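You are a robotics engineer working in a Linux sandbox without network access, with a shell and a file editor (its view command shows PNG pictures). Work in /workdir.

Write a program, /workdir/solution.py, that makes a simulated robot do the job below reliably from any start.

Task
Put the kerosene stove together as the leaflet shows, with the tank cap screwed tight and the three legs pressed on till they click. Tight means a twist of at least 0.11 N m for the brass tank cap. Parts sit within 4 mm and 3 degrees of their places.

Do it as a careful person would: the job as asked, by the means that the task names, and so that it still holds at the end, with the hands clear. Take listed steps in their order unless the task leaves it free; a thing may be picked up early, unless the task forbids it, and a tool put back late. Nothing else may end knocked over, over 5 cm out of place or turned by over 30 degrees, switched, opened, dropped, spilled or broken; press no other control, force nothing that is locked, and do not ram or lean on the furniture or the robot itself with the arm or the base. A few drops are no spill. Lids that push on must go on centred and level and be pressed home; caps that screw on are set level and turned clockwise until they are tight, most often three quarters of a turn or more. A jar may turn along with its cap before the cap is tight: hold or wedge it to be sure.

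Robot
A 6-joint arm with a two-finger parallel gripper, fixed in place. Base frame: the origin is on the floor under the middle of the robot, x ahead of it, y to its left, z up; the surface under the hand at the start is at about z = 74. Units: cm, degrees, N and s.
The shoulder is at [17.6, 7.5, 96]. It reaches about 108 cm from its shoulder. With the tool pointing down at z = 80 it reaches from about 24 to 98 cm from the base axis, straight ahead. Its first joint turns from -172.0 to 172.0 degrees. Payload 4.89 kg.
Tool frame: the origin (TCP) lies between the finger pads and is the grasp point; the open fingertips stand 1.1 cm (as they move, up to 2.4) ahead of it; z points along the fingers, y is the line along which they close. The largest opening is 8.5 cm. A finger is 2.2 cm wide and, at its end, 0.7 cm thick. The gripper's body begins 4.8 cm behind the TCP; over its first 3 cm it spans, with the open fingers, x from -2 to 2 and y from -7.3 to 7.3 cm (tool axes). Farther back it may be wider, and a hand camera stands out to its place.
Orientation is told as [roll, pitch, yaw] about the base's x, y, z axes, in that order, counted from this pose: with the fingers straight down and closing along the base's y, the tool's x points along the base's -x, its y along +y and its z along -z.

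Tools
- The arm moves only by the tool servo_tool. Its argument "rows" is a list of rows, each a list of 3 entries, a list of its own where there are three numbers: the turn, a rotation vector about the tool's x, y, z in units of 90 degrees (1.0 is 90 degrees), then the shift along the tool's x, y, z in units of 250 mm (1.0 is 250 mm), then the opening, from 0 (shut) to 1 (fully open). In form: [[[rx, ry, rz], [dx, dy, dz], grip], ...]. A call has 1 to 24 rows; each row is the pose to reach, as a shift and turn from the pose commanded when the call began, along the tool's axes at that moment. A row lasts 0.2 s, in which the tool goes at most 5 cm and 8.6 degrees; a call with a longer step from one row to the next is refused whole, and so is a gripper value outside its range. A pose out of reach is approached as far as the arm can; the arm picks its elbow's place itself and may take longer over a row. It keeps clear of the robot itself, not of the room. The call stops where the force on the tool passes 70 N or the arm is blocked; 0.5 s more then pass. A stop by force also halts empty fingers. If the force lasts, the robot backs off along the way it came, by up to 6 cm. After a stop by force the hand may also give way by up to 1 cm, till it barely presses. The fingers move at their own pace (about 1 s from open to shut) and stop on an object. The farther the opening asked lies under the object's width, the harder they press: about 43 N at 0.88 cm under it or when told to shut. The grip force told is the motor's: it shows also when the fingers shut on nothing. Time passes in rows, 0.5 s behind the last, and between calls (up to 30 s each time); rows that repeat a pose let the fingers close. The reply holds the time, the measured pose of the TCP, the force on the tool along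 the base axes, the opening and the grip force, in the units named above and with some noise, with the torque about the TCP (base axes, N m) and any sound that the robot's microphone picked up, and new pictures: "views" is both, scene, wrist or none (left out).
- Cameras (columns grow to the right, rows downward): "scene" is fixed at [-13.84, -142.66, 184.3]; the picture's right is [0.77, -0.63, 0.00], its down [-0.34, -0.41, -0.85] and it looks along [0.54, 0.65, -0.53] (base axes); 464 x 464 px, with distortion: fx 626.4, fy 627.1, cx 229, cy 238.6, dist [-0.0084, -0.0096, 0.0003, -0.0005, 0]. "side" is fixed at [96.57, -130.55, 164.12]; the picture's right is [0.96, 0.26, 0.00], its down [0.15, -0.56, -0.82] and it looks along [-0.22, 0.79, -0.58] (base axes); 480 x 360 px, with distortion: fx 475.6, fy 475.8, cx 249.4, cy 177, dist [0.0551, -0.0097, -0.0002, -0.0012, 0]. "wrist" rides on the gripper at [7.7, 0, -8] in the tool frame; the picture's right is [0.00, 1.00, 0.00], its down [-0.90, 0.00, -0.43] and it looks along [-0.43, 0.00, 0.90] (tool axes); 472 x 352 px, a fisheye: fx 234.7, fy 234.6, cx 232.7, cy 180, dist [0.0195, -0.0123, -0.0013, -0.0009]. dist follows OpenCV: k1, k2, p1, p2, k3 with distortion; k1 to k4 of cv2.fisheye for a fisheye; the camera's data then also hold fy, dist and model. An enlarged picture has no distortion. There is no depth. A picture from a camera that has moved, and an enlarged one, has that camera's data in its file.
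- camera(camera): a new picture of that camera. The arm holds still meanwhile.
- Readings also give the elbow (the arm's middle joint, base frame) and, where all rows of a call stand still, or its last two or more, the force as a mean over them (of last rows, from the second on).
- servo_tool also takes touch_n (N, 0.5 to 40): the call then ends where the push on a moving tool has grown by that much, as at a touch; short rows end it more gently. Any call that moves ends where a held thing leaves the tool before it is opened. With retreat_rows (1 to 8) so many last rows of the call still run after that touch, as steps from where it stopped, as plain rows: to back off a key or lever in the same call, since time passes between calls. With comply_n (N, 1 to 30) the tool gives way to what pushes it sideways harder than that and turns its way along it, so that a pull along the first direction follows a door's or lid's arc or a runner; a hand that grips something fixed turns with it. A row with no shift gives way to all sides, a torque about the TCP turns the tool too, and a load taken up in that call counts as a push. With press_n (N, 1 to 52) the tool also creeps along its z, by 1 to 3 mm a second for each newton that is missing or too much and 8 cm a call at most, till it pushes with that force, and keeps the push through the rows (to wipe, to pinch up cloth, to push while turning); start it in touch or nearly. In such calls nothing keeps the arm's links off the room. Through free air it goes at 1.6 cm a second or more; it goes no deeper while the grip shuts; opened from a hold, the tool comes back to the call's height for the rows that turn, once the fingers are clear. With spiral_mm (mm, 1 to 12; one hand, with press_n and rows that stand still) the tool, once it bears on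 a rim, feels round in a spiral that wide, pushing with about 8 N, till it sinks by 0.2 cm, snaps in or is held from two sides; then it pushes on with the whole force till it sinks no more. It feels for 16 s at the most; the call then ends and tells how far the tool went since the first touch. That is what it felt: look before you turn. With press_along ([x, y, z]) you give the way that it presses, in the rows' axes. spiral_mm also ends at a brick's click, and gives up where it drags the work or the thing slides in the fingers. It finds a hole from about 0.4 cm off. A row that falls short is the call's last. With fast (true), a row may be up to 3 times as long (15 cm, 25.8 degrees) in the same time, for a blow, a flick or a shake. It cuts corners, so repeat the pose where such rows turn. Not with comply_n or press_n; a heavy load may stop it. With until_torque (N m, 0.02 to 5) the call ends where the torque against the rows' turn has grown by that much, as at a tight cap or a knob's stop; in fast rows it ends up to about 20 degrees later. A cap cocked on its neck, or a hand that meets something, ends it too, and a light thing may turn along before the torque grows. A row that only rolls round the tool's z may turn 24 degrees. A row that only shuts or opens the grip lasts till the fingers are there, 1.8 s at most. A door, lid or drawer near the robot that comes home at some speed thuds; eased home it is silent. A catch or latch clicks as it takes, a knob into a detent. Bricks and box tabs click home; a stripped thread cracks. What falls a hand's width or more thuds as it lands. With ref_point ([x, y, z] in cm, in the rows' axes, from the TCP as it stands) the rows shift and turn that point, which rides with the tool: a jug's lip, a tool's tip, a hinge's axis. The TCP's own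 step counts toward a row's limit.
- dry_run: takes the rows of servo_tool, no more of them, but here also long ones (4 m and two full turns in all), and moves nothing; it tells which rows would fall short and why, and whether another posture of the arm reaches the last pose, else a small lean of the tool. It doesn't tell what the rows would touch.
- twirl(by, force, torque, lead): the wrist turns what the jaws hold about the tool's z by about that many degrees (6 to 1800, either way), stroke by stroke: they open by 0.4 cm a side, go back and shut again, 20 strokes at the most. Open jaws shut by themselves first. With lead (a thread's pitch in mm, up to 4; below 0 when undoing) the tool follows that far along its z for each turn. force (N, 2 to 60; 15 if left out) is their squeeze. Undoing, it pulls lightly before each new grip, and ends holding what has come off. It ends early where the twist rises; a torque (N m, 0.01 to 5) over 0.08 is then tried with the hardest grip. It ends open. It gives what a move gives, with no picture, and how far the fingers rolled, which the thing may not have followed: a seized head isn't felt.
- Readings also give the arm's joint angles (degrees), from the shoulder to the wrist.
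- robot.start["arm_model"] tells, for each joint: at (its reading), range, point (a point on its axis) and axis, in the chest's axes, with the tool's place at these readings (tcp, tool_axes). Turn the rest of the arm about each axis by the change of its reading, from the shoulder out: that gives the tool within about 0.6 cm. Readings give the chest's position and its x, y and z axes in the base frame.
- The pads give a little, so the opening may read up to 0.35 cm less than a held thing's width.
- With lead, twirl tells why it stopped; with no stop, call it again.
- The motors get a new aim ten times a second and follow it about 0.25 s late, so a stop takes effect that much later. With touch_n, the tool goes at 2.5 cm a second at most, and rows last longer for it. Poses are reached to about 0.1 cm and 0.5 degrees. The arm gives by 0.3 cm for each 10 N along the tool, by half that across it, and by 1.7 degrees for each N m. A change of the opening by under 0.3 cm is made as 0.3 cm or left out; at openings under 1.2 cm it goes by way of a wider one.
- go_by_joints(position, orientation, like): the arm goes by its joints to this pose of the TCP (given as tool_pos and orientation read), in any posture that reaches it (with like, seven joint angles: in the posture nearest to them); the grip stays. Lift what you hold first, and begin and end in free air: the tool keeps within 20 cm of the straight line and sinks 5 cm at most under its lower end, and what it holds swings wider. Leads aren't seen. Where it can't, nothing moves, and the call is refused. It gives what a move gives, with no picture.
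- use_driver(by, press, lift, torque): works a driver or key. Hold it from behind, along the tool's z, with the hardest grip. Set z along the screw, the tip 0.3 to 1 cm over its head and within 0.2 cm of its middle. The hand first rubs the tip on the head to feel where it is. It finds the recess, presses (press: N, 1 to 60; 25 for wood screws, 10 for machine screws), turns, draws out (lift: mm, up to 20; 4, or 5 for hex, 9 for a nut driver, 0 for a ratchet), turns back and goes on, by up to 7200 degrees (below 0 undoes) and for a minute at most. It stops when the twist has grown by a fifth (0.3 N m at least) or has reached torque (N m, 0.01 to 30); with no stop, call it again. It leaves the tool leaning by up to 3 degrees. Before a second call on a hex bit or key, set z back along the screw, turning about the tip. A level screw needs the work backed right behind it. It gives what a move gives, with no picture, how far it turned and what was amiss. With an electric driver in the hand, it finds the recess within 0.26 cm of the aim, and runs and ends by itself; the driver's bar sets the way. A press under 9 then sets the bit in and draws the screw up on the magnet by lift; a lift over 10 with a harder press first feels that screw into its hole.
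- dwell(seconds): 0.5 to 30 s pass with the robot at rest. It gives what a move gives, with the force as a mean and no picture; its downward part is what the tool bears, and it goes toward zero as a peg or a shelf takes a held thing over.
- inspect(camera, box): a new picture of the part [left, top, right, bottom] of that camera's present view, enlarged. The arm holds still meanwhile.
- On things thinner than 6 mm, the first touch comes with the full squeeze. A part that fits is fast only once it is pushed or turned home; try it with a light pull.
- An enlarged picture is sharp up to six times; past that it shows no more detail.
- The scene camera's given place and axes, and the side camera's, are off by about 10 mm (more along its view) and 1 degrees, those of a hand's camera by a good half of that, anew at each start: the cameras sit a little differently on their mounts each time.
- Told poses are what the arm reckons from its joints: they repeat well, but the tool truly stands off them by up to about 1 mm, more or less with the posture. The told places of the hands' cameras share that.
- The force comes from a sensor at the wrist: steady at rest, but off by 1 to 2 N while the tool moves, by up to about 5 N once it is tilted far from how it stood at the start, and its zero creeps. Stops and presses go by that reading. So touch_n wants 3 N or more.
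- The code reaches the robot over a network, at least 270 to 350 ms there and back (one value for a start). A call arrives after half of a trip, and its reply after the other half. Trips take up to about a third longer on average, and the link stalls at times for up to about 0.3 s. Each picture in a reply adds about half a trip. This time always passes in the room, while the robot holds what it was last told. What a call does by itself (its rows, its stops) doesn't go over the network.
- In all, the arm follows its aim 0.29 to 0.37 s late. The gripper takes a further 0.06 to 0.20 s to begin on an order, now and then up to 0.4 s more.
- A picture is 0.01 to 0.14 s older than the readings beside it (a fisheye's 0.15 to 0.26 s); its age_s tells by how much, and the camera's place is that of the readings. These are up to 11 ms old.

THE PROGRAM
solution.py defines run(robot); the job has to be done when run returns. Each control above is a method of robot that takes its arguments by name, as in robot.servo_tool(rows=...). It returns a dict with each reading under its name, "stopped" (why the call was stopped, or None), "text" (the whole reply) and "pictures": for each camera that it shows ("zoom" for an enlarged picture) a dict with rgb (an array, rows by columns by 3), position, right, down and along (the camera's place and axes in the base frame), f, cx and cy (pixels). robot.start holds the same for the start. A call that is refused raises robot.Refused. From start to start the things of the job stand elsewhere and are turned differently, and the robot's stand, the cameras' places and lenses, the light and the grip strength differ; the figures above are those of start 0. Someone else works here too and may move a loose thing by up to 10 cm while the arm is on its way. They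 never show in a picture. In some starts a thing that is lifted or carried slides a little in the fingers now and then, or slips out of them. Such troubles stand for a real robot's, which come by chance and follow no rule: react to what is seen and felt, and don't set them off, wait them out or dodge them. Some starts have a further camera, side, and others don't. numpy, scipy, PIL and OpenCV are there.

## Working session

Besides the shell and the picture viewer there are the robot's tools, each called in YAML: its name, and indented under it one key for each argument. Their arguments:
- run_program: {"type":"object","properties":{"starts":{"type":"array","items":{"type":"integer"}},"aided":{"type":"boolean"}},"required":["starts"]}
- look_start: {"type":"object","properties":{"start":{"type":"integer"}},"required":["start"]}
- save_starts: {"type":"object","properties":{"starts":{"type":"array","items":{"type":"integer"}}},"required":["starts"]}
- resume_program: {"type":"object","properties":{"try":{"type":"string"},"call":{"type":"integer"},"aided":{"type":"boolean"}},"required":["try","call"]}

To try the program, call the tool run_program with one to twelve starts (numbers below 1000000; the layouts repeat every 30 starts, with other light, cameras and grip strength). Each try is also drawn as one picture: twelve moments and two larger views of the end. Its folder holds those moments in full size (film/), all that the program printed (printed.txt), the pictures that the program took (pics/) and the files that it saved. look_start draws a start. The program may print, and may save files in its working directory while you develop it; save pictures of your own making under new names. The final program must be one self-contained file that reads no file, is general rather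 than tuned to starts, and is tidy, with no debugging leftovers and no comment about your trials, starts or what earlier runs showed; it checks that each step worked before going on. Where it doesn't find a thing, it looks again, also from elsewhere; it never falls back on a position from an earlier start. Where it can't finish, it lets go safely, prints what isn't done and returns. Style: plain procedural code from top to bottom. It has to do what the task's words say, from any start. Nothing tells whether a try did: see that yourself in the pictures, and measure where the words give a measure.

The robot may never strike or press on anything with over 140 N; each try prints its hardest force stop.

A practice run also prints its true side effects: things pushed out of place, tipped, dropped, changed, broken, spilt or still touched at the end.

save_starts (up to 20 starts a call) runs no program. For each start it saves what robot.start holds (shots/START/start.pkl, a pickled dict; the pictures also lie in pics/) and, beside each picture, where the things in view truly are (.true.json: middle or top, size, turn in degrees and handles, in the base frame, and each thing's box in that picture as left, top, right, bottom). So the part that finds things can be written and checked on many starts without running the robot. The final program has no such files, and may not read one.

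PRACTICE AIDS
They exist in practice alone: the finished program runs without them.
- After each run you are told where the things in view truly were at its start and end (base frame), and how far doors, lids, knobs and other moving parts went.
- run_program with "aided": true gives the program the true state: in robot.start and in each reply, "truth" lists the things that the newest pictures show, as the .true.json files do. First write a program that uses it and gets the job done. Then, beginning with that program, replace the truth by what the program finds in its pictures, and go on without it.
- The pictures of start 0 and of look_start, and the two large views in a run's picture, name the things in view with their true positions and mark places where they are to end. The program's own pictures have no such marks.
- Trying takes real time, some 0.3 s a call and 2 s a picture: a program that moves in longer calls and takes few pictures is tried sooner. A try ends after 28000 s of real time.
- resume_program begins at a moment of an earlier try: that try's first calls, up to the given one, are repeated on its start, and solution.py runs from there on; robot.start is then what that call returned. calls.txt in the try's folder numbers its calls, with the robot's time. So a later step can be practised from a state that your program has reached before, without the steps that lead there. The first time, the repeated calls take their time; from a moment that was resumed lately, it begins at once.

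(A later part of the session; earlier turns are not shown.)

```bash
cd /workdir; sed -n 420,800p dev/core.py
```

```text
    spread = np.r_[spread, mount_spread].astype(float)
    poses, mount = [(thing.pos, thing.axes) for thing in things], state.mount
    pivot = things[0].pos if pivot is None else pivot
    best = np.zeros(12)
    for count, scatter, widths in ((100, 1, (3, 3, 2, 2, 1.4, 1.4, 1, 1)), (20, 0.2, (2, 1.4, 1.4, 1, 1, 0.8, 0.8)),
                                   (1, 0, (0.8,) * 4)):
        rows = []
        for view in views:
            points, pull, strength, where = evidence(things, view)
            slopes = np.c_[pull @ frame, np.radians(np.cross(points - pivot, pull)) @ frame,
                           -pull @ view.axes, -np.radians(np.cross(points - eye_of(view), pull)) @ view.axes]
            rows.append((slopes * spread, strength, where))
        slopes, strength, where = (np.vstack(part) for part in zip(*rows))
        if len(slopes) < 12:
            return 0.0
        guesses = best + scatter * np.random.default_rng(0).normal(size=(count, 12)) * (spread > 0)
        guesses[0] = best
        each = np.arange(len(slopes))
        products = (slopes[:, :, None] * slopes[:, None]).reshape(-1, 144)
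        for width in widths:
            moved = (guesses - best) @ slopes.T
            cells = np.clip(np.round(2 * (moved - OFFSETS[0])).astype(int), 0, len(OFFSETS) - 1)
            near = blurred(strength, width)[each, cells] * (np.abs(moved) < OFFSETS[-1])
            wanted = blurred(strength * where, width)[each, cells] / (near + 1e-9) + slopes @ best
            weights = near / (near + 0.3) / width ** 2
            merits = np.minimum(near, 1).sum(1) - (guesses ** 2).sum(1)
            normal = (weights @ products).reshape(-1, 12, 12) + np.eye(12)
            guesses = np.linalg.solve(normal, ((weights * wanted) @ slopes)[..., None])[..., 0]
        best = guesses[np.argmax(merits)]
        change = best * spread
        for thing, (thing.pos, thing.axes) in zip(things, poses):
            shift_things([thing], frame @ change[:3], rot(frame @ change[3:6]), pivot)
        state.mount = mount + change[6:]
    return support(things, views)


def scan_yaw(things, views, period):
    """Turns the things about the first one's axis to the angle that suits the pictures best."""
    count = int(max(9, period / 2.5))
    step, merits = things[0].axes[:, 2] * period / count, []
    for _ in range(count):
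        merits.append(support(things, views))
        shift_things(things, 0, rot(step), things[0].pos)
    shift_things(things, 0, rot(step * (np.argmax(merits) - count)), things[0].pos)


def colour_share(points, views, colour, covers):
    """How much of the colour the points show where nothing covers them, as a share of what is usual."""
    hits = np.concatenate([
        sample(tint(view, colour), project(view, points))[in_sight(points, view, clear_mask(view), covers)]
        for view in views])
    return (hits.sum() + 0.5) / (len(hits) * COLOURS[colour][2] + 1)


def colour_of(thing):
    """Bare steel shows its usual shade and pattern only while the part stands upright."""
    return 'steel' if thing.model.colour in ('grey', 'speck') and thing.name in state.handled else thing.model.colour


def gleam(view, spine, steps):
    """Where a steel rod through these points is brighter along its middle than at both flanks, sampled at steps."""
    side = np.cross(spine[..., -1:, :] - spine[..., :1, :], eye_of(view) - spine)
    side /= np.linalg.norm(side, axis=-1, keepdims=True)
    shades = np.array([sample(view.image, project(view, spine + step * side)).sum(-1) for step in steps])
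    third = len(steps) // 3
    flanks = np.maximum(shades[:third].min(0), shades[-third:].min(0))
    return (shades[third:-third].max(0) > 1.15 * flanks) & (shades.min(0) > 0)


def is_fallen_leg(thing):
    return thing.kind == 'leg' and tilt_of(thing) > 45


def has_its_colour(thing, views):
    if is_fallen_leg(thing):
        spine = thing.pos + np.arange(0.5, 12.6, 0.5)[:, None] * thing.axes[:, 2]
        seen = [in_sight(spine, view, clear_mask(view), others(thing.name)) for view in views]
        hits = np.concatenate([gleam(view, spine, np.linspace(-1.4, 1.4, 9))[some] for view, some in zip(views, seen)])
        return hits.sum() > 0.7 * len(hits) + 1
    if not thing.model.skin:
        return True
    points = thing.pos + np.vstack([circle(*ring)[0] for ring in thing.model.skin]) @ thing.axes.T
    return colour_share(points, views, colour_of(thing), others(thing.name)) > 0.55


# ---------------------------------------------------------------- searching pictures for parts that stand on the table

def likely_places(name, form, views, middle, reach):
    """Up to four places, within reach of middle and at its height, where the pictures show this colour and rims."""
    cell = 0.35
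    halo = [(3.1, 0.8)] if form.colour == 'speck' else [(max(form.skin + form.rims)[0] + 2, form.skin[0][1])]
    half = int((halo[0][0] + 1) / cell) + 2
    xs, ys = (cell * np.arange(-int(r / cell) - half, int(r / cell) + half + 1) for r in reach)
    grid = np.dstack(np.broadcast_arrays(xs[:, None], ys, 0)) + middle
    dx, dy = cell * np.mgrid[-half:half + 1, -half:half + 1]
    twice = 2 * np.arctan2(dy, dx)
    sums, totals = np.zeros((2, 3, *grid.shape[:2]))
    for view in views:
        mask = clear_mask(view)
        for other in others(name):
            if other.model.tubes.size and other.pos[2] + other.model.height > middle[2]:
                cover(mask, view, corners_of(other))
        nearness = 1 / (1 + (np.linalg.norm(grid - eye_of(view), axis=2).astype(np.float32) / 48) ** 6)
        planes = {z: project(view, grid + z * UP) for z in {z for _, z in form.skin + form.rims}}
        for index, rings in enumerate((form.skin, halo, form.rims)):
            for radius, z in rings:
                weights = sample(mask, planes[z]) * nearness
                ring = np.exp(-0.5 * ((np.hypot(dx, dy) - radius) / 0.25) ** 2)
                ring /= ring.sum()
                totals[index] += cv2.filter2D(weights, -1, ring)
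                if rings is form.rims:
                    gx, gy = np.gradient(np.log(sample(view.image, planes[z]) + 40), axis=(0, 1))
                    weights /= (gx * gx + gy * gy).sum(2) + 0.01
                    sums[index] += cv2.filter2D(weights * (gx * gx - gy * gy).sum(2), -1, ring * np.cos(twice))
                    sums[index] += cv2.filter2D(weights * (2 * gx * gy).sum(2), -1, ring * np.sin(twice))
                else:
                    sums[index] += cv2.filter2D(weights * sample(tint(view, form.colour), planes[z]), -1, ring)
    inside, outside, edged = (sums / (totals + [[[0.3]], [[0.05]], [[0.3]]]))[:, half:-half, half:-half]
    merit = np.maximum(inside - 0.7 * outside, 0) * (np.maximum(edged, 0) if form.rims else 1)
    peaks = np.argwhere((merit == ndimage.maximum_filter(merit, 11)) & (merit > 0.01))
    return [grid[tuple(peak + half)] for peak in sorted(peaks, key=lambda peak: -merit[tuple(peak)])[:4]]


def best_views(point, views, count):
    probes = point + np.array([(0, 0, 0), (5, 0, 0), (-5, 0, 0), (0, 5, 0), (0, -5, 0), (0, 0, 6)])
    merits = [sample(clear_mask(view), project(view, probes)).mean() ** 2 / length(point - eye_of(view))
              for view in views]
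    return [views[index] for index in np.argsort(merits)[::-1][:count]]


def on_free_table(thing, views):
    """Whether bare table top lies round the thing."""
    if any(other.name == 'tank' and length((other.pos - thing.pos)[:2]) < 12 for other in others(thing.name)):
        return False
    surround = circle(thing.model.radius + 3, TABLE, *thing.pos[:2])[0]
    return colour_share(surround, views, 'table', [thing, *others(thing.name)]) > 0.6


def with_its_legs(thing):
    """The thing and, if it is the board, the legs that are still on its pegs."""
    pegs = state.pegged.items() if thing.name == 'board' else ()
    return [thing] + [new_thing(name, thing.pos + thing.axes @ peg) for name, peg in pegs]


def search(name, views, middle=TABLE_MIDDLE, reach=TABLE_REACH, height_spread=0.0):
    """The best match for a thing that stands on the table, or None."""
    found = []
    for place in likely_places(name, MODELS[name], views, np.r_[middle[:2], TABLE], reach):
        thing, near = new_thing(name, place), best_views(place, views, 2)
        if not (has_its_colour(thing, near) and on_free_table(thing, near)):
            continue
        if thing.model.period:
            if thing.model.tubes.size:
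                fit([thing], near, [0.3, 0.3, height_spread, 0, 0, 0])
            scan_yaw([thing], near[:1], thing.model.period)
        if name in state.things and (state.things[name].axes.T @ thing.axes)[0, 0] < 0 and name == 'board':
            thing.axes = thing.axes @ spin(180)
        thing.support = fit(with_its_legs(thing), near, [0.4, 0.4, height_spread, 0, 0, 3])
        if thing.support > 0.33 and has_its_colour(thing, near):
            found.append(thing)
        if thing.support > 0.55:
            break
    return max(found, key=lambda thing: thing.support, default=None)


# ---------------------------------------------------------------- searching pictures for parts in any pose

def edge_map(view, known):
    """Each pixel's edge as a vector at twice the edge's angle; zero on the gripper and on what is known already."""
    mask = clear_mask(view)
    for point in project(view, np.vstack([outline(thing, view, mask)[0] for thing in known])):
        cv2.circle(mask, [int(c) for c in point.round()], 2, 0, -1)
    for x, y, radius, bottom, top in np.vstack([pillars(thing) for thing in known]):
        if radius < 2.1:
            cover(mask, view, np.vstack([circle(radius, z, x, y)[0] for z in (bottom, top)]))
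    down, right = np.gradient(np.log(view.image + 40), axis=(0, 1))
    edges = -((right + 1j * down) ** 2).sum(2)
    edges *= mask / (np.abs(edges) + 0.004)
    return cv2.GaussianBlur(np.dstack([edges.real, edges.imag]), (0, 0), 1.2)


def resting_heights(thing, places, axes, known):
    """The heights at which a part in these poses would lie on the table or on the known things."""
    corners = corners_of(new_thing(thing.name, (0, 0, 0)))
    corners = corners[::len(corners) // 40 + 1] @ axes.transpose(0, 2, 1)
    ground, origin = np.full((600, 600), TABLE, np.float32), np.array([150, 300])
    for x, y, radius, _, top in sorted((row for other in known for row in pillars(other)), key=lambda row: row[4]):
        cv2.circle(ground, [int(c) for c in origin + (2 * x + 0.5, 2 * y + 0.5)], int(2 * radius), top, -1)
    return (sample(ground, origin + 2 * (places[:, None, :2] + corners[..., :2])) - corners[..., 2]).max(1)


def pose_merits(thing, places, axes, views):
    """How well a part's sides, rims and colour agree with the pictures in each of many poses."""
    form, colour = thing.model, colour_of(thing)
    _, outer, low, high = form.tubes[0, :4]
    rims, skin = (np.reshape([(*p, z) for radius, z in rings for p in around(radius, range(0, 360, 30))], (-1, 3))
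                  @ axes.transpose(0, 2, 1) + places[:, None] for rings in (form.rims, form.skin))
    spine = places[:, None] + np.linspace(low, high, 12)[:, None] * axes[:, None, :, 2]
    edged, outlined, tinted, seen = np.zeros((4, len(places)))
    for view in views:
        side = np.cross(axes[..., 2], eye_of(view) - places)[:, None]
        side *= outer / np.linalg.norm(side, axis=2, keepdims=True)
        pixels = project(view, np.hstack([spine + side, spine - side, rims]))
        steps = np.gradient((pixels @ [1, 1j]).reshape(len(places), -1, 12), axis=2).reshape(len(places), -1)
        edged += (sample(view.edges, pixels) @ [1, -1j] * steps ** 2 / (np.abs(steps) + 1e-6)).real.sum(1)
        outlined += (np.abs(steps) * (0.3 + 0.7 * sample(view.clear, pixels))).sum(1)
        if form.skin:
            pixels = project(view, skin)
            tinted += sample(tint(view, colour) * view.clear, pixels).sum(1)
            seen += sample(view.clear, pixels).sum(1) * COLOURS[colour][2]
        else:
            clear = sample(view.clear, project(view, spine))
            tinted += (gleam(view, spine, (-0.85, -0.25, 0, 0.25, 0.85)) * clear).sum(1)
            seen += clear.sum(1) * 0.7
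    return edged / (outlined + 1) * np.minimum(tinted / (seen + 5), 1)


def likely_poses(thing, views, middle, reach):
    """Up to three poses, within reach of middle, in which a part may stand, lean or lie. The best comes first."""
    known, random = others(thing.name), np.random.default_rng(len(views))
    for view in views:
        view.edges, view.clear = edge_map(view, known), clear_mask(view).astype(np.float32)
    lying = 60 if thing.kind == 'leg' else 15 if thing.kind in SLEEVES else 3
    tilts = [0] * 10 + [90] * lying + list(range(5, 90, 5))
    batches = [(thing.pos[None], thing.axes[None], [9])]
    for _ in range(int(np.prod(reach) / 40) + 1):
        angles = np.c_[random.uniform(0, 360, 6000), random.choice(tilts, 6000)]
        axes = Rotation.from_euler('ZY', angles, degrees=True).as_matrix()
        places = middle + random.uniform(-1, 1, (len(axes), 3)) * [*reach, 0] - thing.model.height / 2 * axes[..., 2]
        places[:, 2] = resting_heights(thing, places, axes, known)
        batches.append((places, axes, pose_merits(thing, places, axes, views)))
    places, axes, merits = (np.concatenate(part) for part in zip(*batches))
    places, axes = (some[np.argsort(-merits)[:500]] for some in (places, axes))
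    merits = np.zeros(len(places))
    for step in np.r_[0, np.geomspace(1, 0.25, 60)]:
        new_axes = rot(random.normal(0, 5 * step, places.shape)) @ axes
        tried = places + random.normal(0, 0.7 * step, places.shape) + thing.model.height / 2 * (axes - new_axes)[..., 2]
        tried[:, 2] = np.clip(tried[:, 2], *(resting_heights(thing, tried, new_axes, under) for under in ([], known)))
        new_merits = pose_merits(thing, tried, new_axes, views)
        better = new_merits > merits
        places[better], axes[better], merits[better] = tried[better], new_axes[better], new_merits[better]
    guesses = []
    for index in np.argsort(-merits)[:(merits > max(0.12, 0.6 * merits.max())).sum()]:
        guess = new_thing(thing.name, places[index], axes[index])
        if all(length(middle_of(guess) - middle_of(other)) > 5 for other in guesses):
            guesses.append(guess)
    return guesses[:3]


def best_fit(guesses, views, spread):
    """Fits each guess, and returns the one that explains the most edges."""
    gains = [(fit([guess], views, spread, middle_of(guess)) - 0.2)
             * sum(len(outline(guess, view, clear_mask(view))[0]) for view in views) for guess in guesses]
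    return guesses[np.argmax(gains)]


def best_pose(guess, views, close_views):
    """Settles a rough guess: whether the part rests on the table or on something, and which way round it is."""
    resting, results = [settled(guess, 90 * (tilt_of(guess) > 60))], []
    if guess.kind == 'cap':
        resting = [settled(guess, 0)] + [variant(settled(guess, 90), turn=spin(yaw)) for yaw in range(0, 360, 15)]
    for starts, spread in ((resting, [0.3, 0.3, 0, 0, 0, 3]), ([variant(guess)], [0.3, 0.3, 0.3, 3, 3, 2])):
        best, shifts = best_fit(starts, views, spread), [0]
        along = best.axes[:, 2]
        if best.model.period:
            scan_yaw([best], views, best.model.period)
        if best.kind == 'leg' and tilt_of(best) > 20:
            aside = np.cross(along, UP) / length(along[:2])
            best = best_fit([variant(best, aside * step) for step in (0, 0.4, -0.4, 0.8, -0.8)], close_views, spread)
            shifts = np.arange(-3.5, 3.6, 0.5)
        ends = (best, upended(best)) if best.kind in ('cap', 'spreader') or len(shifts) > 1 else (best,)
        results.append(best_fit([variant(end, along * shift) for end in ends for shift in shifts], close_views, spread))
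    resting, free = results
    differs = abs(resting.axes[:, 2] @ free.axes[:, 2]) < 0.998 or middle_of(free)[2] > middle_of(resting)[2] + 2
    return free if differs and support([free], close_views) > support([resting], close_views) + 0.1 else resting


# ---------------------------------------------------------------- moving the arm

def tool_axes(yaw, lean=(0, 0, 0)):
    return rot(lean) @ spin(yaw) @ FINGERS_DOWN


def yaw_and_lean(pos, axes):
    """The tool's yaw, counted through the middle of the wrist's range at pos, followed by its lean."""
    lean, middle = lean_of(-axes[:, 2]), bearing(pos) - 12
    return np.r_[middle + wrap(yaw_of(rot(-lean) @ axes @ FINGERS_DOWN) - middle), lean]


def stretch(pos, axes):
    """The distance that the upper arm and the forearm have to span for this pose."""
    wrist = pos - 24.2 * axes[:, 2] - SHOULDER
    sideways = heading(np.degrees(np.arctan2(wrist[1], wrist[0]) - np.arcsin(13.4 / max(length(wrist[:2]), 14))) + 90)
    link = np.cross(sideways, axes[:, 2])
    return length(wrist - 13.4 * sideways + 10 * link / length(link))


def hand_balls(opening):
    """Balls (x, y, z in the tool frame, radius) that cover the fingers, the gripper, the camera and the wrist."""
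    gap = opening / 2
    finger = ((gap + 0.2, 1.6, 0.9), (gap + 0.4, 0, 1.1), (gap + 1.5, -3, 1.8), (gap / 2 + 3.8, -6, 2))
    return np.array([(0, side * y, z, radius) for y, z, radius in finger for side in (1, -1)]
                    + [(0, 0, -8, 4), (0, 0, -13, 4.5), (0, 0, -18, 4.5), (8.7, 0, -9.5, 2.6), (-5.5, 0, -12, 3)])


def note(reply):
    """Takes in the readings of a reply. A held thing follows the hand."""
    state.reply = reply
    state.pos = np.array(reply['tool_pos'], float)
    state.axes = Rotation.from_euler('xyz', reply['orientation'], degrees=True).as_matrix() @ FINGERS_DOWN
    state.clicked |= any(sound in str(reply.get('heard')) for sound in ('snap', 'click'))
    if state.held:
        offset, turn = state.in_hand
        state.held.pos, state.held.axes = state.pos + state.axes @ offset, state.axes @ turn
    return reply


def aim_at_present_pose():
    state.aim, state.aim_axes = state.pos, state.axes


def check_hold():
    thing = state.held
    if thing and ('left the tool' in str(state.reply['stopped']) or state.reply['opening'] < 0.4 * thing.handling.width):
        state.held = None
        raise Retry(f'the {thing.name} left the fingers')


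def follow(stations, step=4.5, turn=7.5, wait=0, **options):
    """Moves the tool through stations (place, yaw and lean); returns why it stopped on the way, or None."""
    stations = np.vstack([np.r_[state.aim, yaw_and_lean(state.aim, state.aim_axes)], stations])
    changes = np.diff(stations, axis=0)
    distances = np.linalg.norm(changes[:, :3], axis=1)
    swings = np.abs(changes[:, 3]) + np.linalg.norm(changes[:, 4:], axis=1)
    times = np.r_[0, np.cumsum(np.maximum(distances / step, swings / turn) + 1e-6)]
    ticks = np.r_[np.linspace(0, 1, int(np.ceil(times[-1])) + 1)[1:], [1] * wait] * times[-1]
    path = [(row[:3], tool_axes(row[3], row[4:])) for row in np.transpose([np.interp(ticks, times, c) for c in stations.T])]
    per_call = int(min(22, 170 // turn))
    for index in range(0, len(path), per_call):
        poses, frame = path[index:index + per_call], state.aim_axes.T
        rows = [[list(rotvec(frame @ a) / 90), list(frame @ (p - state.aim) / 25), state.opening / FULL_OPENING]
                for p, a in poses]
        stopped = note(state.robot.servo_tool(rows=rows, **options))['stopped']
        state.aim, state.aim_axes = poses[-1]
        if stopped or 'press_n' in options:
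            state.aim = state.aim + (state.pos - state.aim) @ state.axes[:, 2] * state.axes[:, 2]
        astray = length(state.pos - state.aim) > 0.3 or length(rotvec(state.axes.T @ state.aim_axes)) > 1.5
        if astray or 'spiral_mm' in options:
            aim_at_present_pose()
        check_hold()
        if stopped:
            return stopped
    if distances.sum() > 8:
        state.aim = state.aim + 0.3 * (state.pos - state.aim)
        state.aim_axes = state.aim_axes @ rot(0.3 * rotvec(state.aim_axes.T @ state.axes))
    return None


def move(pos=None, axes=None, opening=None, **options):
    """Moves the tool in a straight line; what is not given stays as it is."""
    pos = state.aim if pos is None else pos
    state.opening = state.opening if opening is None else opening
    return follow(np.r_[pos, yaw_and_lean(pos, state.aim_axes if axes is None else axes)], **options)


def set_opening(opening):
    move(opening=opening, wait=1)


def safe_height():
    """A height of the TCP at which the fingers, and what they hold, pass over everything."""
    name = state.held.name if state.held else None
    top = max([TABLE + 16] + [corners_of(thing)[:, 2].max() for thing in others(name)])
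    hang = state.pos[2] - corners_of(state.held)[:, 2].min() if state.held else 0
    return top + 2.5 + max(hang, 2.5)


def travel(pos, axes, opening=None):
    """Goes to a pose, but no lower than the safe height, over the top of everything."""
    height, step = safe_height(), 2.5 if state.held else 4.5
    stopped = None
```

```bash
cd /workdir; sed -n 800,1160p dev/core.py
```

```text
    stopped = None
    if state.aim[2] < height - 0.3:
        back = -state.aim_axes[:, 2]
        way = back if back[2] > 0.5 and stretch(np.r_[state.aim[:2], height], state.aim_axes) > LONGEST_STRETCH else UP
        stopped = move(state.aim + way * (height - state.aim[2]) / way[2], step=step)
    if stopped or move(np.r_[pos[:2], max(pos[2], height)], axes, opening, step=step):
        move(state.aim + 4 * UP, step=1.5)
        raise Retry('the arm was stopped on its way')


def look():
    return make_view(state.robot.camera(camera='wrist')['pictures']['wrist'])


def look_closer(view, point, radius):
    middle, size = project(view, point), view.image.shape[1::-1]
    half = radius * view.focal[0] / length(point - eye_of(view))
    box = [int(edge) for edge in np.r_[np.maximum(middle - half, 0), np.minimum(middle + half, size)]]
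    return make_view(state.robot.inspect(camera='wrist', box=box)['pictures']['zoom'])


def look_at(point, turn=0, distance=32, pitch=0):
    """A picture of a point from above, with the hand turned by so much from its natural yaw."""
    yaw = bearing(point) + turn
    for outward in range(0, 65, 5):
        axes = tool_axes(yaw, pitch * heading(yaw + 90) - outward * heading(bearing(point) + 90))
        sight = axes @ [-0.26, 0, 0.966]
        pos = point - axes @ [7.7, 0, -8] - distance * sight
        pos = pos + sight * max(safe_height() - pos[2], 0) / min(sight[2], -0.5)
        if stretch(pos, axes) < LONGEST_STRETCH - 1:
            break
    travel(pos, axes, None if state.held else FULL_OPENING)
    return look()


# ---------------------------------------------------------------- finding the things

def survey(turn=0):
    views = []
    for x, y in ((48, -36), (72, -38), (76, 0), (72, 36), (48, 34), (48, 0)):
        travel(np.array([x, y, TABLE + 38]), tool_axes(bearing((x, y)) / 2 + turn), FULL_OPENING)
        views.append(look())
    return views


def find_tank_and_calibrate(far_views):
    """Finds the tank, and from pictures of it how the camera really sits on the wrist. Tells whether that worked."""
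    state.mount = np.zeros(6)
    matches = [(tank, view) for view in far_views if (tank := search('tank', [view], height_spread=1.0))]
    if not matches:
        return False
    tank, first = max(matches, key=lambda match: match[0].support)
    state.mount[:3] = (TABLE - tank.pos[2]) * UP @ first.axes
    tank.pos[2] = TABLE
    views, spread, mount_spread = [first], [0.6, 0.6, 0, 0, 0, 2], [0.5, 0.5, 0.6, 0.6, 0.6, 0.6]
    for turn, distance, pitch in ((0, 34, 0), (70, 25, 10), (0, 22, -8), (-70, 25, 10), (-130, 30, 20)):
        views.append(look_at(tank.pos + 9 * UP, turn, distance, pitch))
        fit([tank], views, spread, mount_spread=mount_spread)
    scan_yaw([tank], views[2:4], 360)
    views = views[1:] + best_views(tank.pos, far_views, 4)
    fit([tank], views, spread, mount_spread=mount_spread)
    if fit([tank], views, spread, mount_spread=mount_spread) < 0.4:
        return False
    state.things['tank'] = tank
    return True


def remember(thing):
    state.things.update({part.name: part for part in with_its_legs(thing)})


def find_everything():
    names = ['top ring', 'jacket', 'board', 'pan support', 'narrow sleeve', 'wide sleeve', 'cap', 'spreader']
    for turn in (0, 70, -70):
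        views = survey(turn)
        if 'tank' in state.things or find_tank_and_calibrate(views):
            for name in names:
                if name not in state.things and (thing := search(name, views)):
                    remember(thing)
        missing = [name for name in ['tank', *names] if name not in state.things]
        if not missing:
            state.homes = [state.things[name].pos for name in names]
            return
    raise Unfinished('not found: ' + ', '.join(missing))


def confirm(thing, view, spread):
    """Measures a thing where it is thought to be. If it is not there, its pose stays and False is returned."""
    pose = thing.pos, thing.axes
    found = fit([thing], [view], spread)
    if found > 0.45 or found > (0.12 if is_fallen_leg(thing) else 0.3) and has_its_colour(thing, [view]):
        return True
    thing.pos, thing.axes = pose
    return False


def examine(guess):
    """Looks closely, from the two sides that are least in the way, at where a part seems to be."""
    middle, views, close_views = middle_of(guess), [], []

    def hindrance(turn):
        eye = middle + 25 * UP - 7 * heading(bearing(middle) + turn)
        return abs(turn) / 1000 + sum(hidden(corners_of(guess), eye, other, -0.03).mean() for other in stove())

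    for turn in sorted((0, 65, -65, 125, -125), key=hindrance)[:2]:
        views.append(look_at(middle, turn, 26))
        close_views.append(look_closer(views[-1], middle, 10) if guess.kind == 'leg' else views[-1])
    thing = best_pose(guess, views, close_views)
    thing.support = support([thing], close_views) * has_its_colour(thing, views)
    return thing


def best_match(guesses):
    """The guess that is borne out best by a close look, or None."""
    found = []
    for guess in guesses:
        least, plenty = (0.2, 0.3) if guess.kind == 'leg' else (0.38, 0.5)
        found.append(examine(guess))
        if found[-1].support > plenty:
            break
    return max((match for match in found if match.support > least), key=lambda match: match.support, default=None)


def looks_for(thing):
    """Pictures in which to look for a thing, with the middle and the reach of the search: ever wider."""
    place = np.r_[middle_of(thing)[:2], TABLE + 2]
    views = [look_at(place)]
    yield views, place, (14, 14)
    yield views + [look_at(place, turn) for turn in (70, -70)], place, (22, 22)
    for turn in (0, 70):
        yield survey(turn), TABLE_MIDDLE, TABLE_REACH


def locate(name):
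    """Finds a loose part afresh. One that has been handled already may have fallen over."""
    thing = state.things['board' if name in state.pegged else name]
    for views, middle, reach in looks_for(thing):
        found = thing.name not in state.handled and search(thing.name, views, middle, reach)
        if not found and len(views) > 1 and thing.handling:
            state.handled.add(name)
            found = best_match(likely_poses(thing, views, middle, reach))
        if found:
            remember(found)
            return state.things[name]
    raise Unfinished(f'the {name} is not to be found')


def follow_stove(view, spread=(0.15, 0.15, 0, 0, 0, 0.6)):
    """Measures the stove again in this picture. If it is not there any more, looks for it and returns False."""
    parts = stove()
    if fit(parts, [view], spread) > 0.45 or fit(parts, [view], [0.6, 0.6, 0, 0, 0, 3]) > 0.27:
        return True
    top = max((part for part in parts if part.model.radius > 3), key=lambda part: part.pos[2] + part.model.height)
    for turn in (0, 70, -70):
        view = look_at(top.pos, turn, 36)
        known, state.things = state.things, {}
        places = likely_places(top.name, top.model, [view], top.pos, (15, 15))
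        state.things = known
        for place in places[:1]:
            shift_things(parts, place - top.pos)
            fit(parts, [view], [0.4, 0.4, 0, 0, 0, 0])
            scan_yaw(parts, [view], 360)
            if fit(parts, [view], [0.3, 0.3, 0, 0, 0, 2]) > 0.35:
                return False
    raise Unfinished('the stove is not to be found')


# ---------------------------------------------------------------- picking up

def clearance(pos, axes, opening, things):
    """The least distance from the hand, on its last way in, to the table and to these things."""
    balls = hand_balls(opening)
    centres = np.vstack([pos + (balls[:, :3] - back * UP) @ axes.T for back in (0, 3, 6)])
    radii = np.tile(balls[:, 3], 3)
    least = (centres[:, 2] - TABLE - radii)[radii > 1.5].min()
    for other in things:
        local, bulk = ((centres - other.pos) @ other.axes)[:, None], other.model.bulk
        beside = np.maximum(np.linalg.norm(local[..., :2] - bulk[:, 4:], axis=2) - bulk[:, 1], 0)
        above = np.maximum(np.maximum(local[..., 2] - bulk[:, 3], bulk[:, 2] - local[..., 2]), 0)
        least = min(least, (np.hypot(beside, above).min(1) - radii).min())
        if other.name == 'tank':
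            # The leaflet slopes up behind the tank.
            x, y, z = (centres - other.pos).T
            least = min(least, (np.maximum(0.81 * (17 - x) + 0.59 * z, np.abs(y) - 26) - radii).min())
    return least


def room_cost(pos, axes, opening, things):
    """Low for poses that are upright and clear of things."""
    room = clearance(pos, axes, opening, things)
    return 3 * length(lean_of(-axes[:, 2])) + 40 * (3 - min(room, 3)) - 300 * min(room, 0)


def pose_cost(pos, axes, opening, name):
    """Low for poses that are well within reach, upright and clear of the things other than the named one."""
    twist = abs(yaw_and_lean(pos, axes)[0] - bearing(pos) + 12)
    if twist > 150 or axes[2, 2] > -0.47:
        return 1e4
    overreach = max(0, stretch(pos, axes) - LONGEST_STRETCH, stretch(pos + 4 * UP, axes) - LONGEST_STRETCH)
    cramp = max(0, 30 - length((pos - 24.2 * axes[:, 2] - SHOULDER)[:2]))
    return 0.3 * twist + 100 * overreach + 30 * cramp + room_cost(pos, axes, opening, others(name))


def resting_axes(turn):
    """How a thing is put down while the tool has these axes in its frame: upright, or else on its side."""
    lean = lean_of(-turn[:, 2])
    return np.eye(3) if length(lean) < 56 else rot(-90 * lean / length(lean))


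def pinches(thing, heights, leans):
    """TCP and tool axes, in the thing's frame, of grips all round it, each leaning about its closing line."""
    grip = thing.handling
    upward = np.degrees(np.arctan2(thing.axes[2, 1], thing.axes[2, 0])) * (tilt_of(thing) > 1)
    angles = {'pan support': range(45, 360, 90), 'top ring': range(5, 360, 10)}.get(thing.kind)
    for angle in angles or upward + np.arange(0, 360, 15):
        for side in (1, -1) if grip.wall else (1,):
            yaw = angle + 90 * side * bool(grip.wall)
            hides_a_hole = thing.kind == 'top ring' and wrap(angle, 120) != 5 * side
            for lean in leans:
                axes = tool_axes(yaw, lean * heading(yaw + 90))
                for height in heights:
                    pinch = grip.wall * heading(angle) + (height + 0.6 + 0.7 * abs(np.sin(np.radians(lean)))) * UP
                    yield pinch - (fingertip(grip.width) - 0.6) * axes[:, 2], axes, 25 * hides_a_hole + 80 * bool(lean)


def upright_grasps(thing):
    """Ways to take a standing thing: (TCP and tool axes in its frame, opening on the way in, extra cost)."""
    grip = thing.handling
    opening = grip.release if thing.pos[2] > TABLE + 3 else grip.approach
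    for pos, axes, extra in pinches(thing, [grip.tip], (0, 10, -10, 20, -20, 30, -30, 45, -45)):
        yield pos, axes, opening, extra
    if thing.kind in ('wide sleeve', 'jacket'):
        # A far sleeve is pinched by its near wall with the hand leaning outward, and swings into line with the fingers.
        outward = bearing(thing.pos) - yaw_of(thing.axes)
        rim = thing.model.height * UP - grip.wall * heading(outward)
        for lean in range(4, 62, 2):
            for side in (1, -1):
                axes = tool_axes(outward + 90 * side, -lean * heading(outward + 90))
                depth = thing.model.height - grip.tip + 0.6 * np.sin(np.radians(lean))
                yield rim - (fingertip(grip.width) - depth) * axes[:, 2], axes, opening + 4 * np.tan(np.radians(lean)), 0


def fallen_grasps(thing):
    """Ways to take a thing that leans or lies, such that the hand can then put it down more upright."""
    grip, ground = thing.handling, corners_of(thing)[:, 2].min()
    heights = (grip.tip, 10.7, 5.5, 2.5) if thing.kind == 'leg' else (grip.tip,)
    steepest = 52.5 if grip.wall or thing.kind == 'pan support' else 142.5
    tips = np.array([(x, 0, fingertip(grip.width)) for x in (-1.1, 1.1)])
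    for pos, axes, extra in pinches(thing, heights, np.arange(-steepest, steepest + 1, 7.5)):
        _, closing, pointing = thing.axes[2] @ axes
        if pointing > -0.47 or abs(closing) > (0.1 if thing.model.radius < 2 else 0.4):
            continue
        lowest = thing.pos[2] + ((pos + tips @ axes.T) @ thing.axes[2]).min()
        pos = pos + max(ground + 0.15 - lowest, 0) * thing.axes[2]
        rest = resting_axes(axes)
        foot = (TABLE - corners_of(new_thing(thing.name, (0, 0, 0), rest))[:, 2].min()) * UP
        extra += room_cost(foot + rest @ pos, rest @ axes, grip.release, []) + 350 * (rest[2, 2] < 0.5)
        extra += 8 * abs((pos + 1.8 * axes[:, 2])[2] - grip.tip) * (thing.kind == 'leg')
        yield pos, axes, grip.approach, extra
        yield pos, axes, min(grip.width + 1.2, FULL_OPENING), extra + 50


def choose_grasp(thing):
    """The thing, seen from the end that suits best, and the TCP, tool axes and opening with which to take it."""
    tilt, random = tilt_of(thing), np.random.default_rng(state.failures[thing.name])
    ends = [thing, upended(thing)] if thing.kind in SLEEVES and tilt > 45 else [thing]
    options = [(end, *grasp) for end in ends for grasp in (fallen_grasps if tilt > 8 else upright_grasps)(end)]
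    costs = np.array([pose_cost(end.pos + end.axes @ pos, end.axes @ axes, opening, end.name) + extra
                      for end, pos, axes, opening, extra in options])
    if not options or costs.min() > (1500 if tilt > 8 else 820):
        raise Unfinished(f'the {thing.name} cannot be reached')
    # After repeated failures other grasps get their turn.
    variety = 25 * max(state.failures[thing.name] - 3, 0) * random.uniform(size=len(costs))
    return options[np.argmin(costs + variety)][:4]


def hold(offset, turn):
    """Notes how the held thing sits in the tool's frame."""
    state.in_hand = offset, turn
    note(state.reply)


def measure_held(views, spread):
    """Measures how the held thing sits in the fingers."""
    thing = state.held
    if thing.kind == 'leg':
        spread = np.multiply(spread, [1, 0.4, 1, 0.2, 0.4, 0])
    found = fit([thing], views, spread, state.pos + 1.5 * state.axes[:, 2], state.axes)
    state.in_hand = state.axes.T @ (thing.pos - state.pos), state.axes.T @ thing.axes
    return found


def follow_held(view):
    """Measures the held thing again, allowing for a slide or a swing in the fingers."""
    check_hold()
    thing, (offset, turn) = state.held, state.in_hand
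    near, far = [0.15, 0.1, 0.5, 1.5, 1.5, 1], [0.4, 0.2, 0.8, 4, 6, 3]
    guesses = [(0, 0, near), (0, 0, far)]
    if thing.kind != 'leg':
        guesses += [(swing, slide, far) for swing in sorted(range(-90, 91, 15), key=abs) for slide in (0, 2)]
    best, best_hold = 0.05 if thing.kind == 'leg' else 0.15, None
    for index, (swing, slide, spread) in enumerate(guesses):
        hold((1.5 + slide) * UP + rot([0, swing, 0]) @ (offset - 1.5 * UP), rot([0, swing, 0]) @ turn)
        found = measure_held([view], spread)
        if found > max(best + 0.1, 0.4 * (index > 1)):
            best, best_hold = found, state.in_hand
        if index and best > 0.42:
            break
    hold(*(best_hold or (offset, turn)))
    if not best_hold or length(lean_of(-state.in_hand[1][:, 2])) > 8:
        raise Retry(f'the {thing.name} does not sit square in the fingers')
    if thing.kind == 'top ring':
        scan_yaw([thing], [view], thing.model.period)
        measure_held([view], [0.05, 0.05, 0.1, 0.5, 0.5, 0.3])
        fit([thing], [view], [0, 0, 0, 0, 0, 1.5], frame=thing.axes)
        hold(state.axes.T @ (thing.pos - state.pos), state.axes.T @ thing.axes)


def pick_up(thing):
    thing, offset, turn, opening = choose_grasp(thing)
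    remember(thing)
    name, fallen = thing.name, tilt_of(thing) > 8
    pos, axes = thing.pos + thing.axes @ offset, thing.axes @ turn
    back = -axes[:, 2]
    way = UP if fallen else back
    travel(pos + 5 * back + way * max(0, (safe_height() - pos[2] - 5 * back[2]) / way[2]), axes, opening)
    for distance in (5, 0):
        bumped = move(pos + distance * back, axes, step=1.5 if distance else 0.5, touch_n=5)
        if (bumped and length(state.pos - pos) > 0.6) or not confirm(thing, look(), [0.25, 0.25, 0, 0, 0, 1.5]):
            move(state.aim + 5 * (way if distance else back), step=1.5)
            raise Retry(f'the {name} is no longer where it was seen')
        if distance:
            pos = thing.pos + thing.axes @ offset
            axes = thing.axes @ turn if thing.kind in ('top ring', 'pan support') else axes
    set_opening(0)
    state.handled.add(name)
    if not -min(0.5, 0.6 * thing.handling.width) < state.reply['opening'] - thing.handling.width < 0.5:
        set_opening(opening)
        move(state.aim + 5 * back, step=1.5)
        raise Retry(f'the fingers did not close on the {name}')
    # The pads bring the part square to themselves, and its wall or its middle between them.
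    closing, pinch, upright = state.axes[:, 1], state.pos + 1.5 * state.axes[:, 2], thing.axes[:, 2]
    shift_things([thing], 0, rot(lean_of(upright - upright @ closing * closing, upright)), pinch)
    beside = (thing.pos - pinch) @ closing
    shift_things([thing], (np.sign(beside) * thing.handling.wall - beside) * closing)
    state.held = thing
    hold(state.axes.T @ (thing.pos - state.pos), state.axes.T @ thing.axes)
    state.pegged.pop(name, None)
    if move(state.aim + 3 * UP, step=0.75, touch_n=12):
        move(pos, step=0.5, touch_n=15)
        let_go()
        raise Retry(f'the {name} is stuck')
    follow_held(look())
    return thing


# ---------------------------------------------------------------- putting down

def hand_pose_for(pos, axes):
    """The tool's pose that gives the held thing this pose."""
    offset, turn = state.in_hand
```

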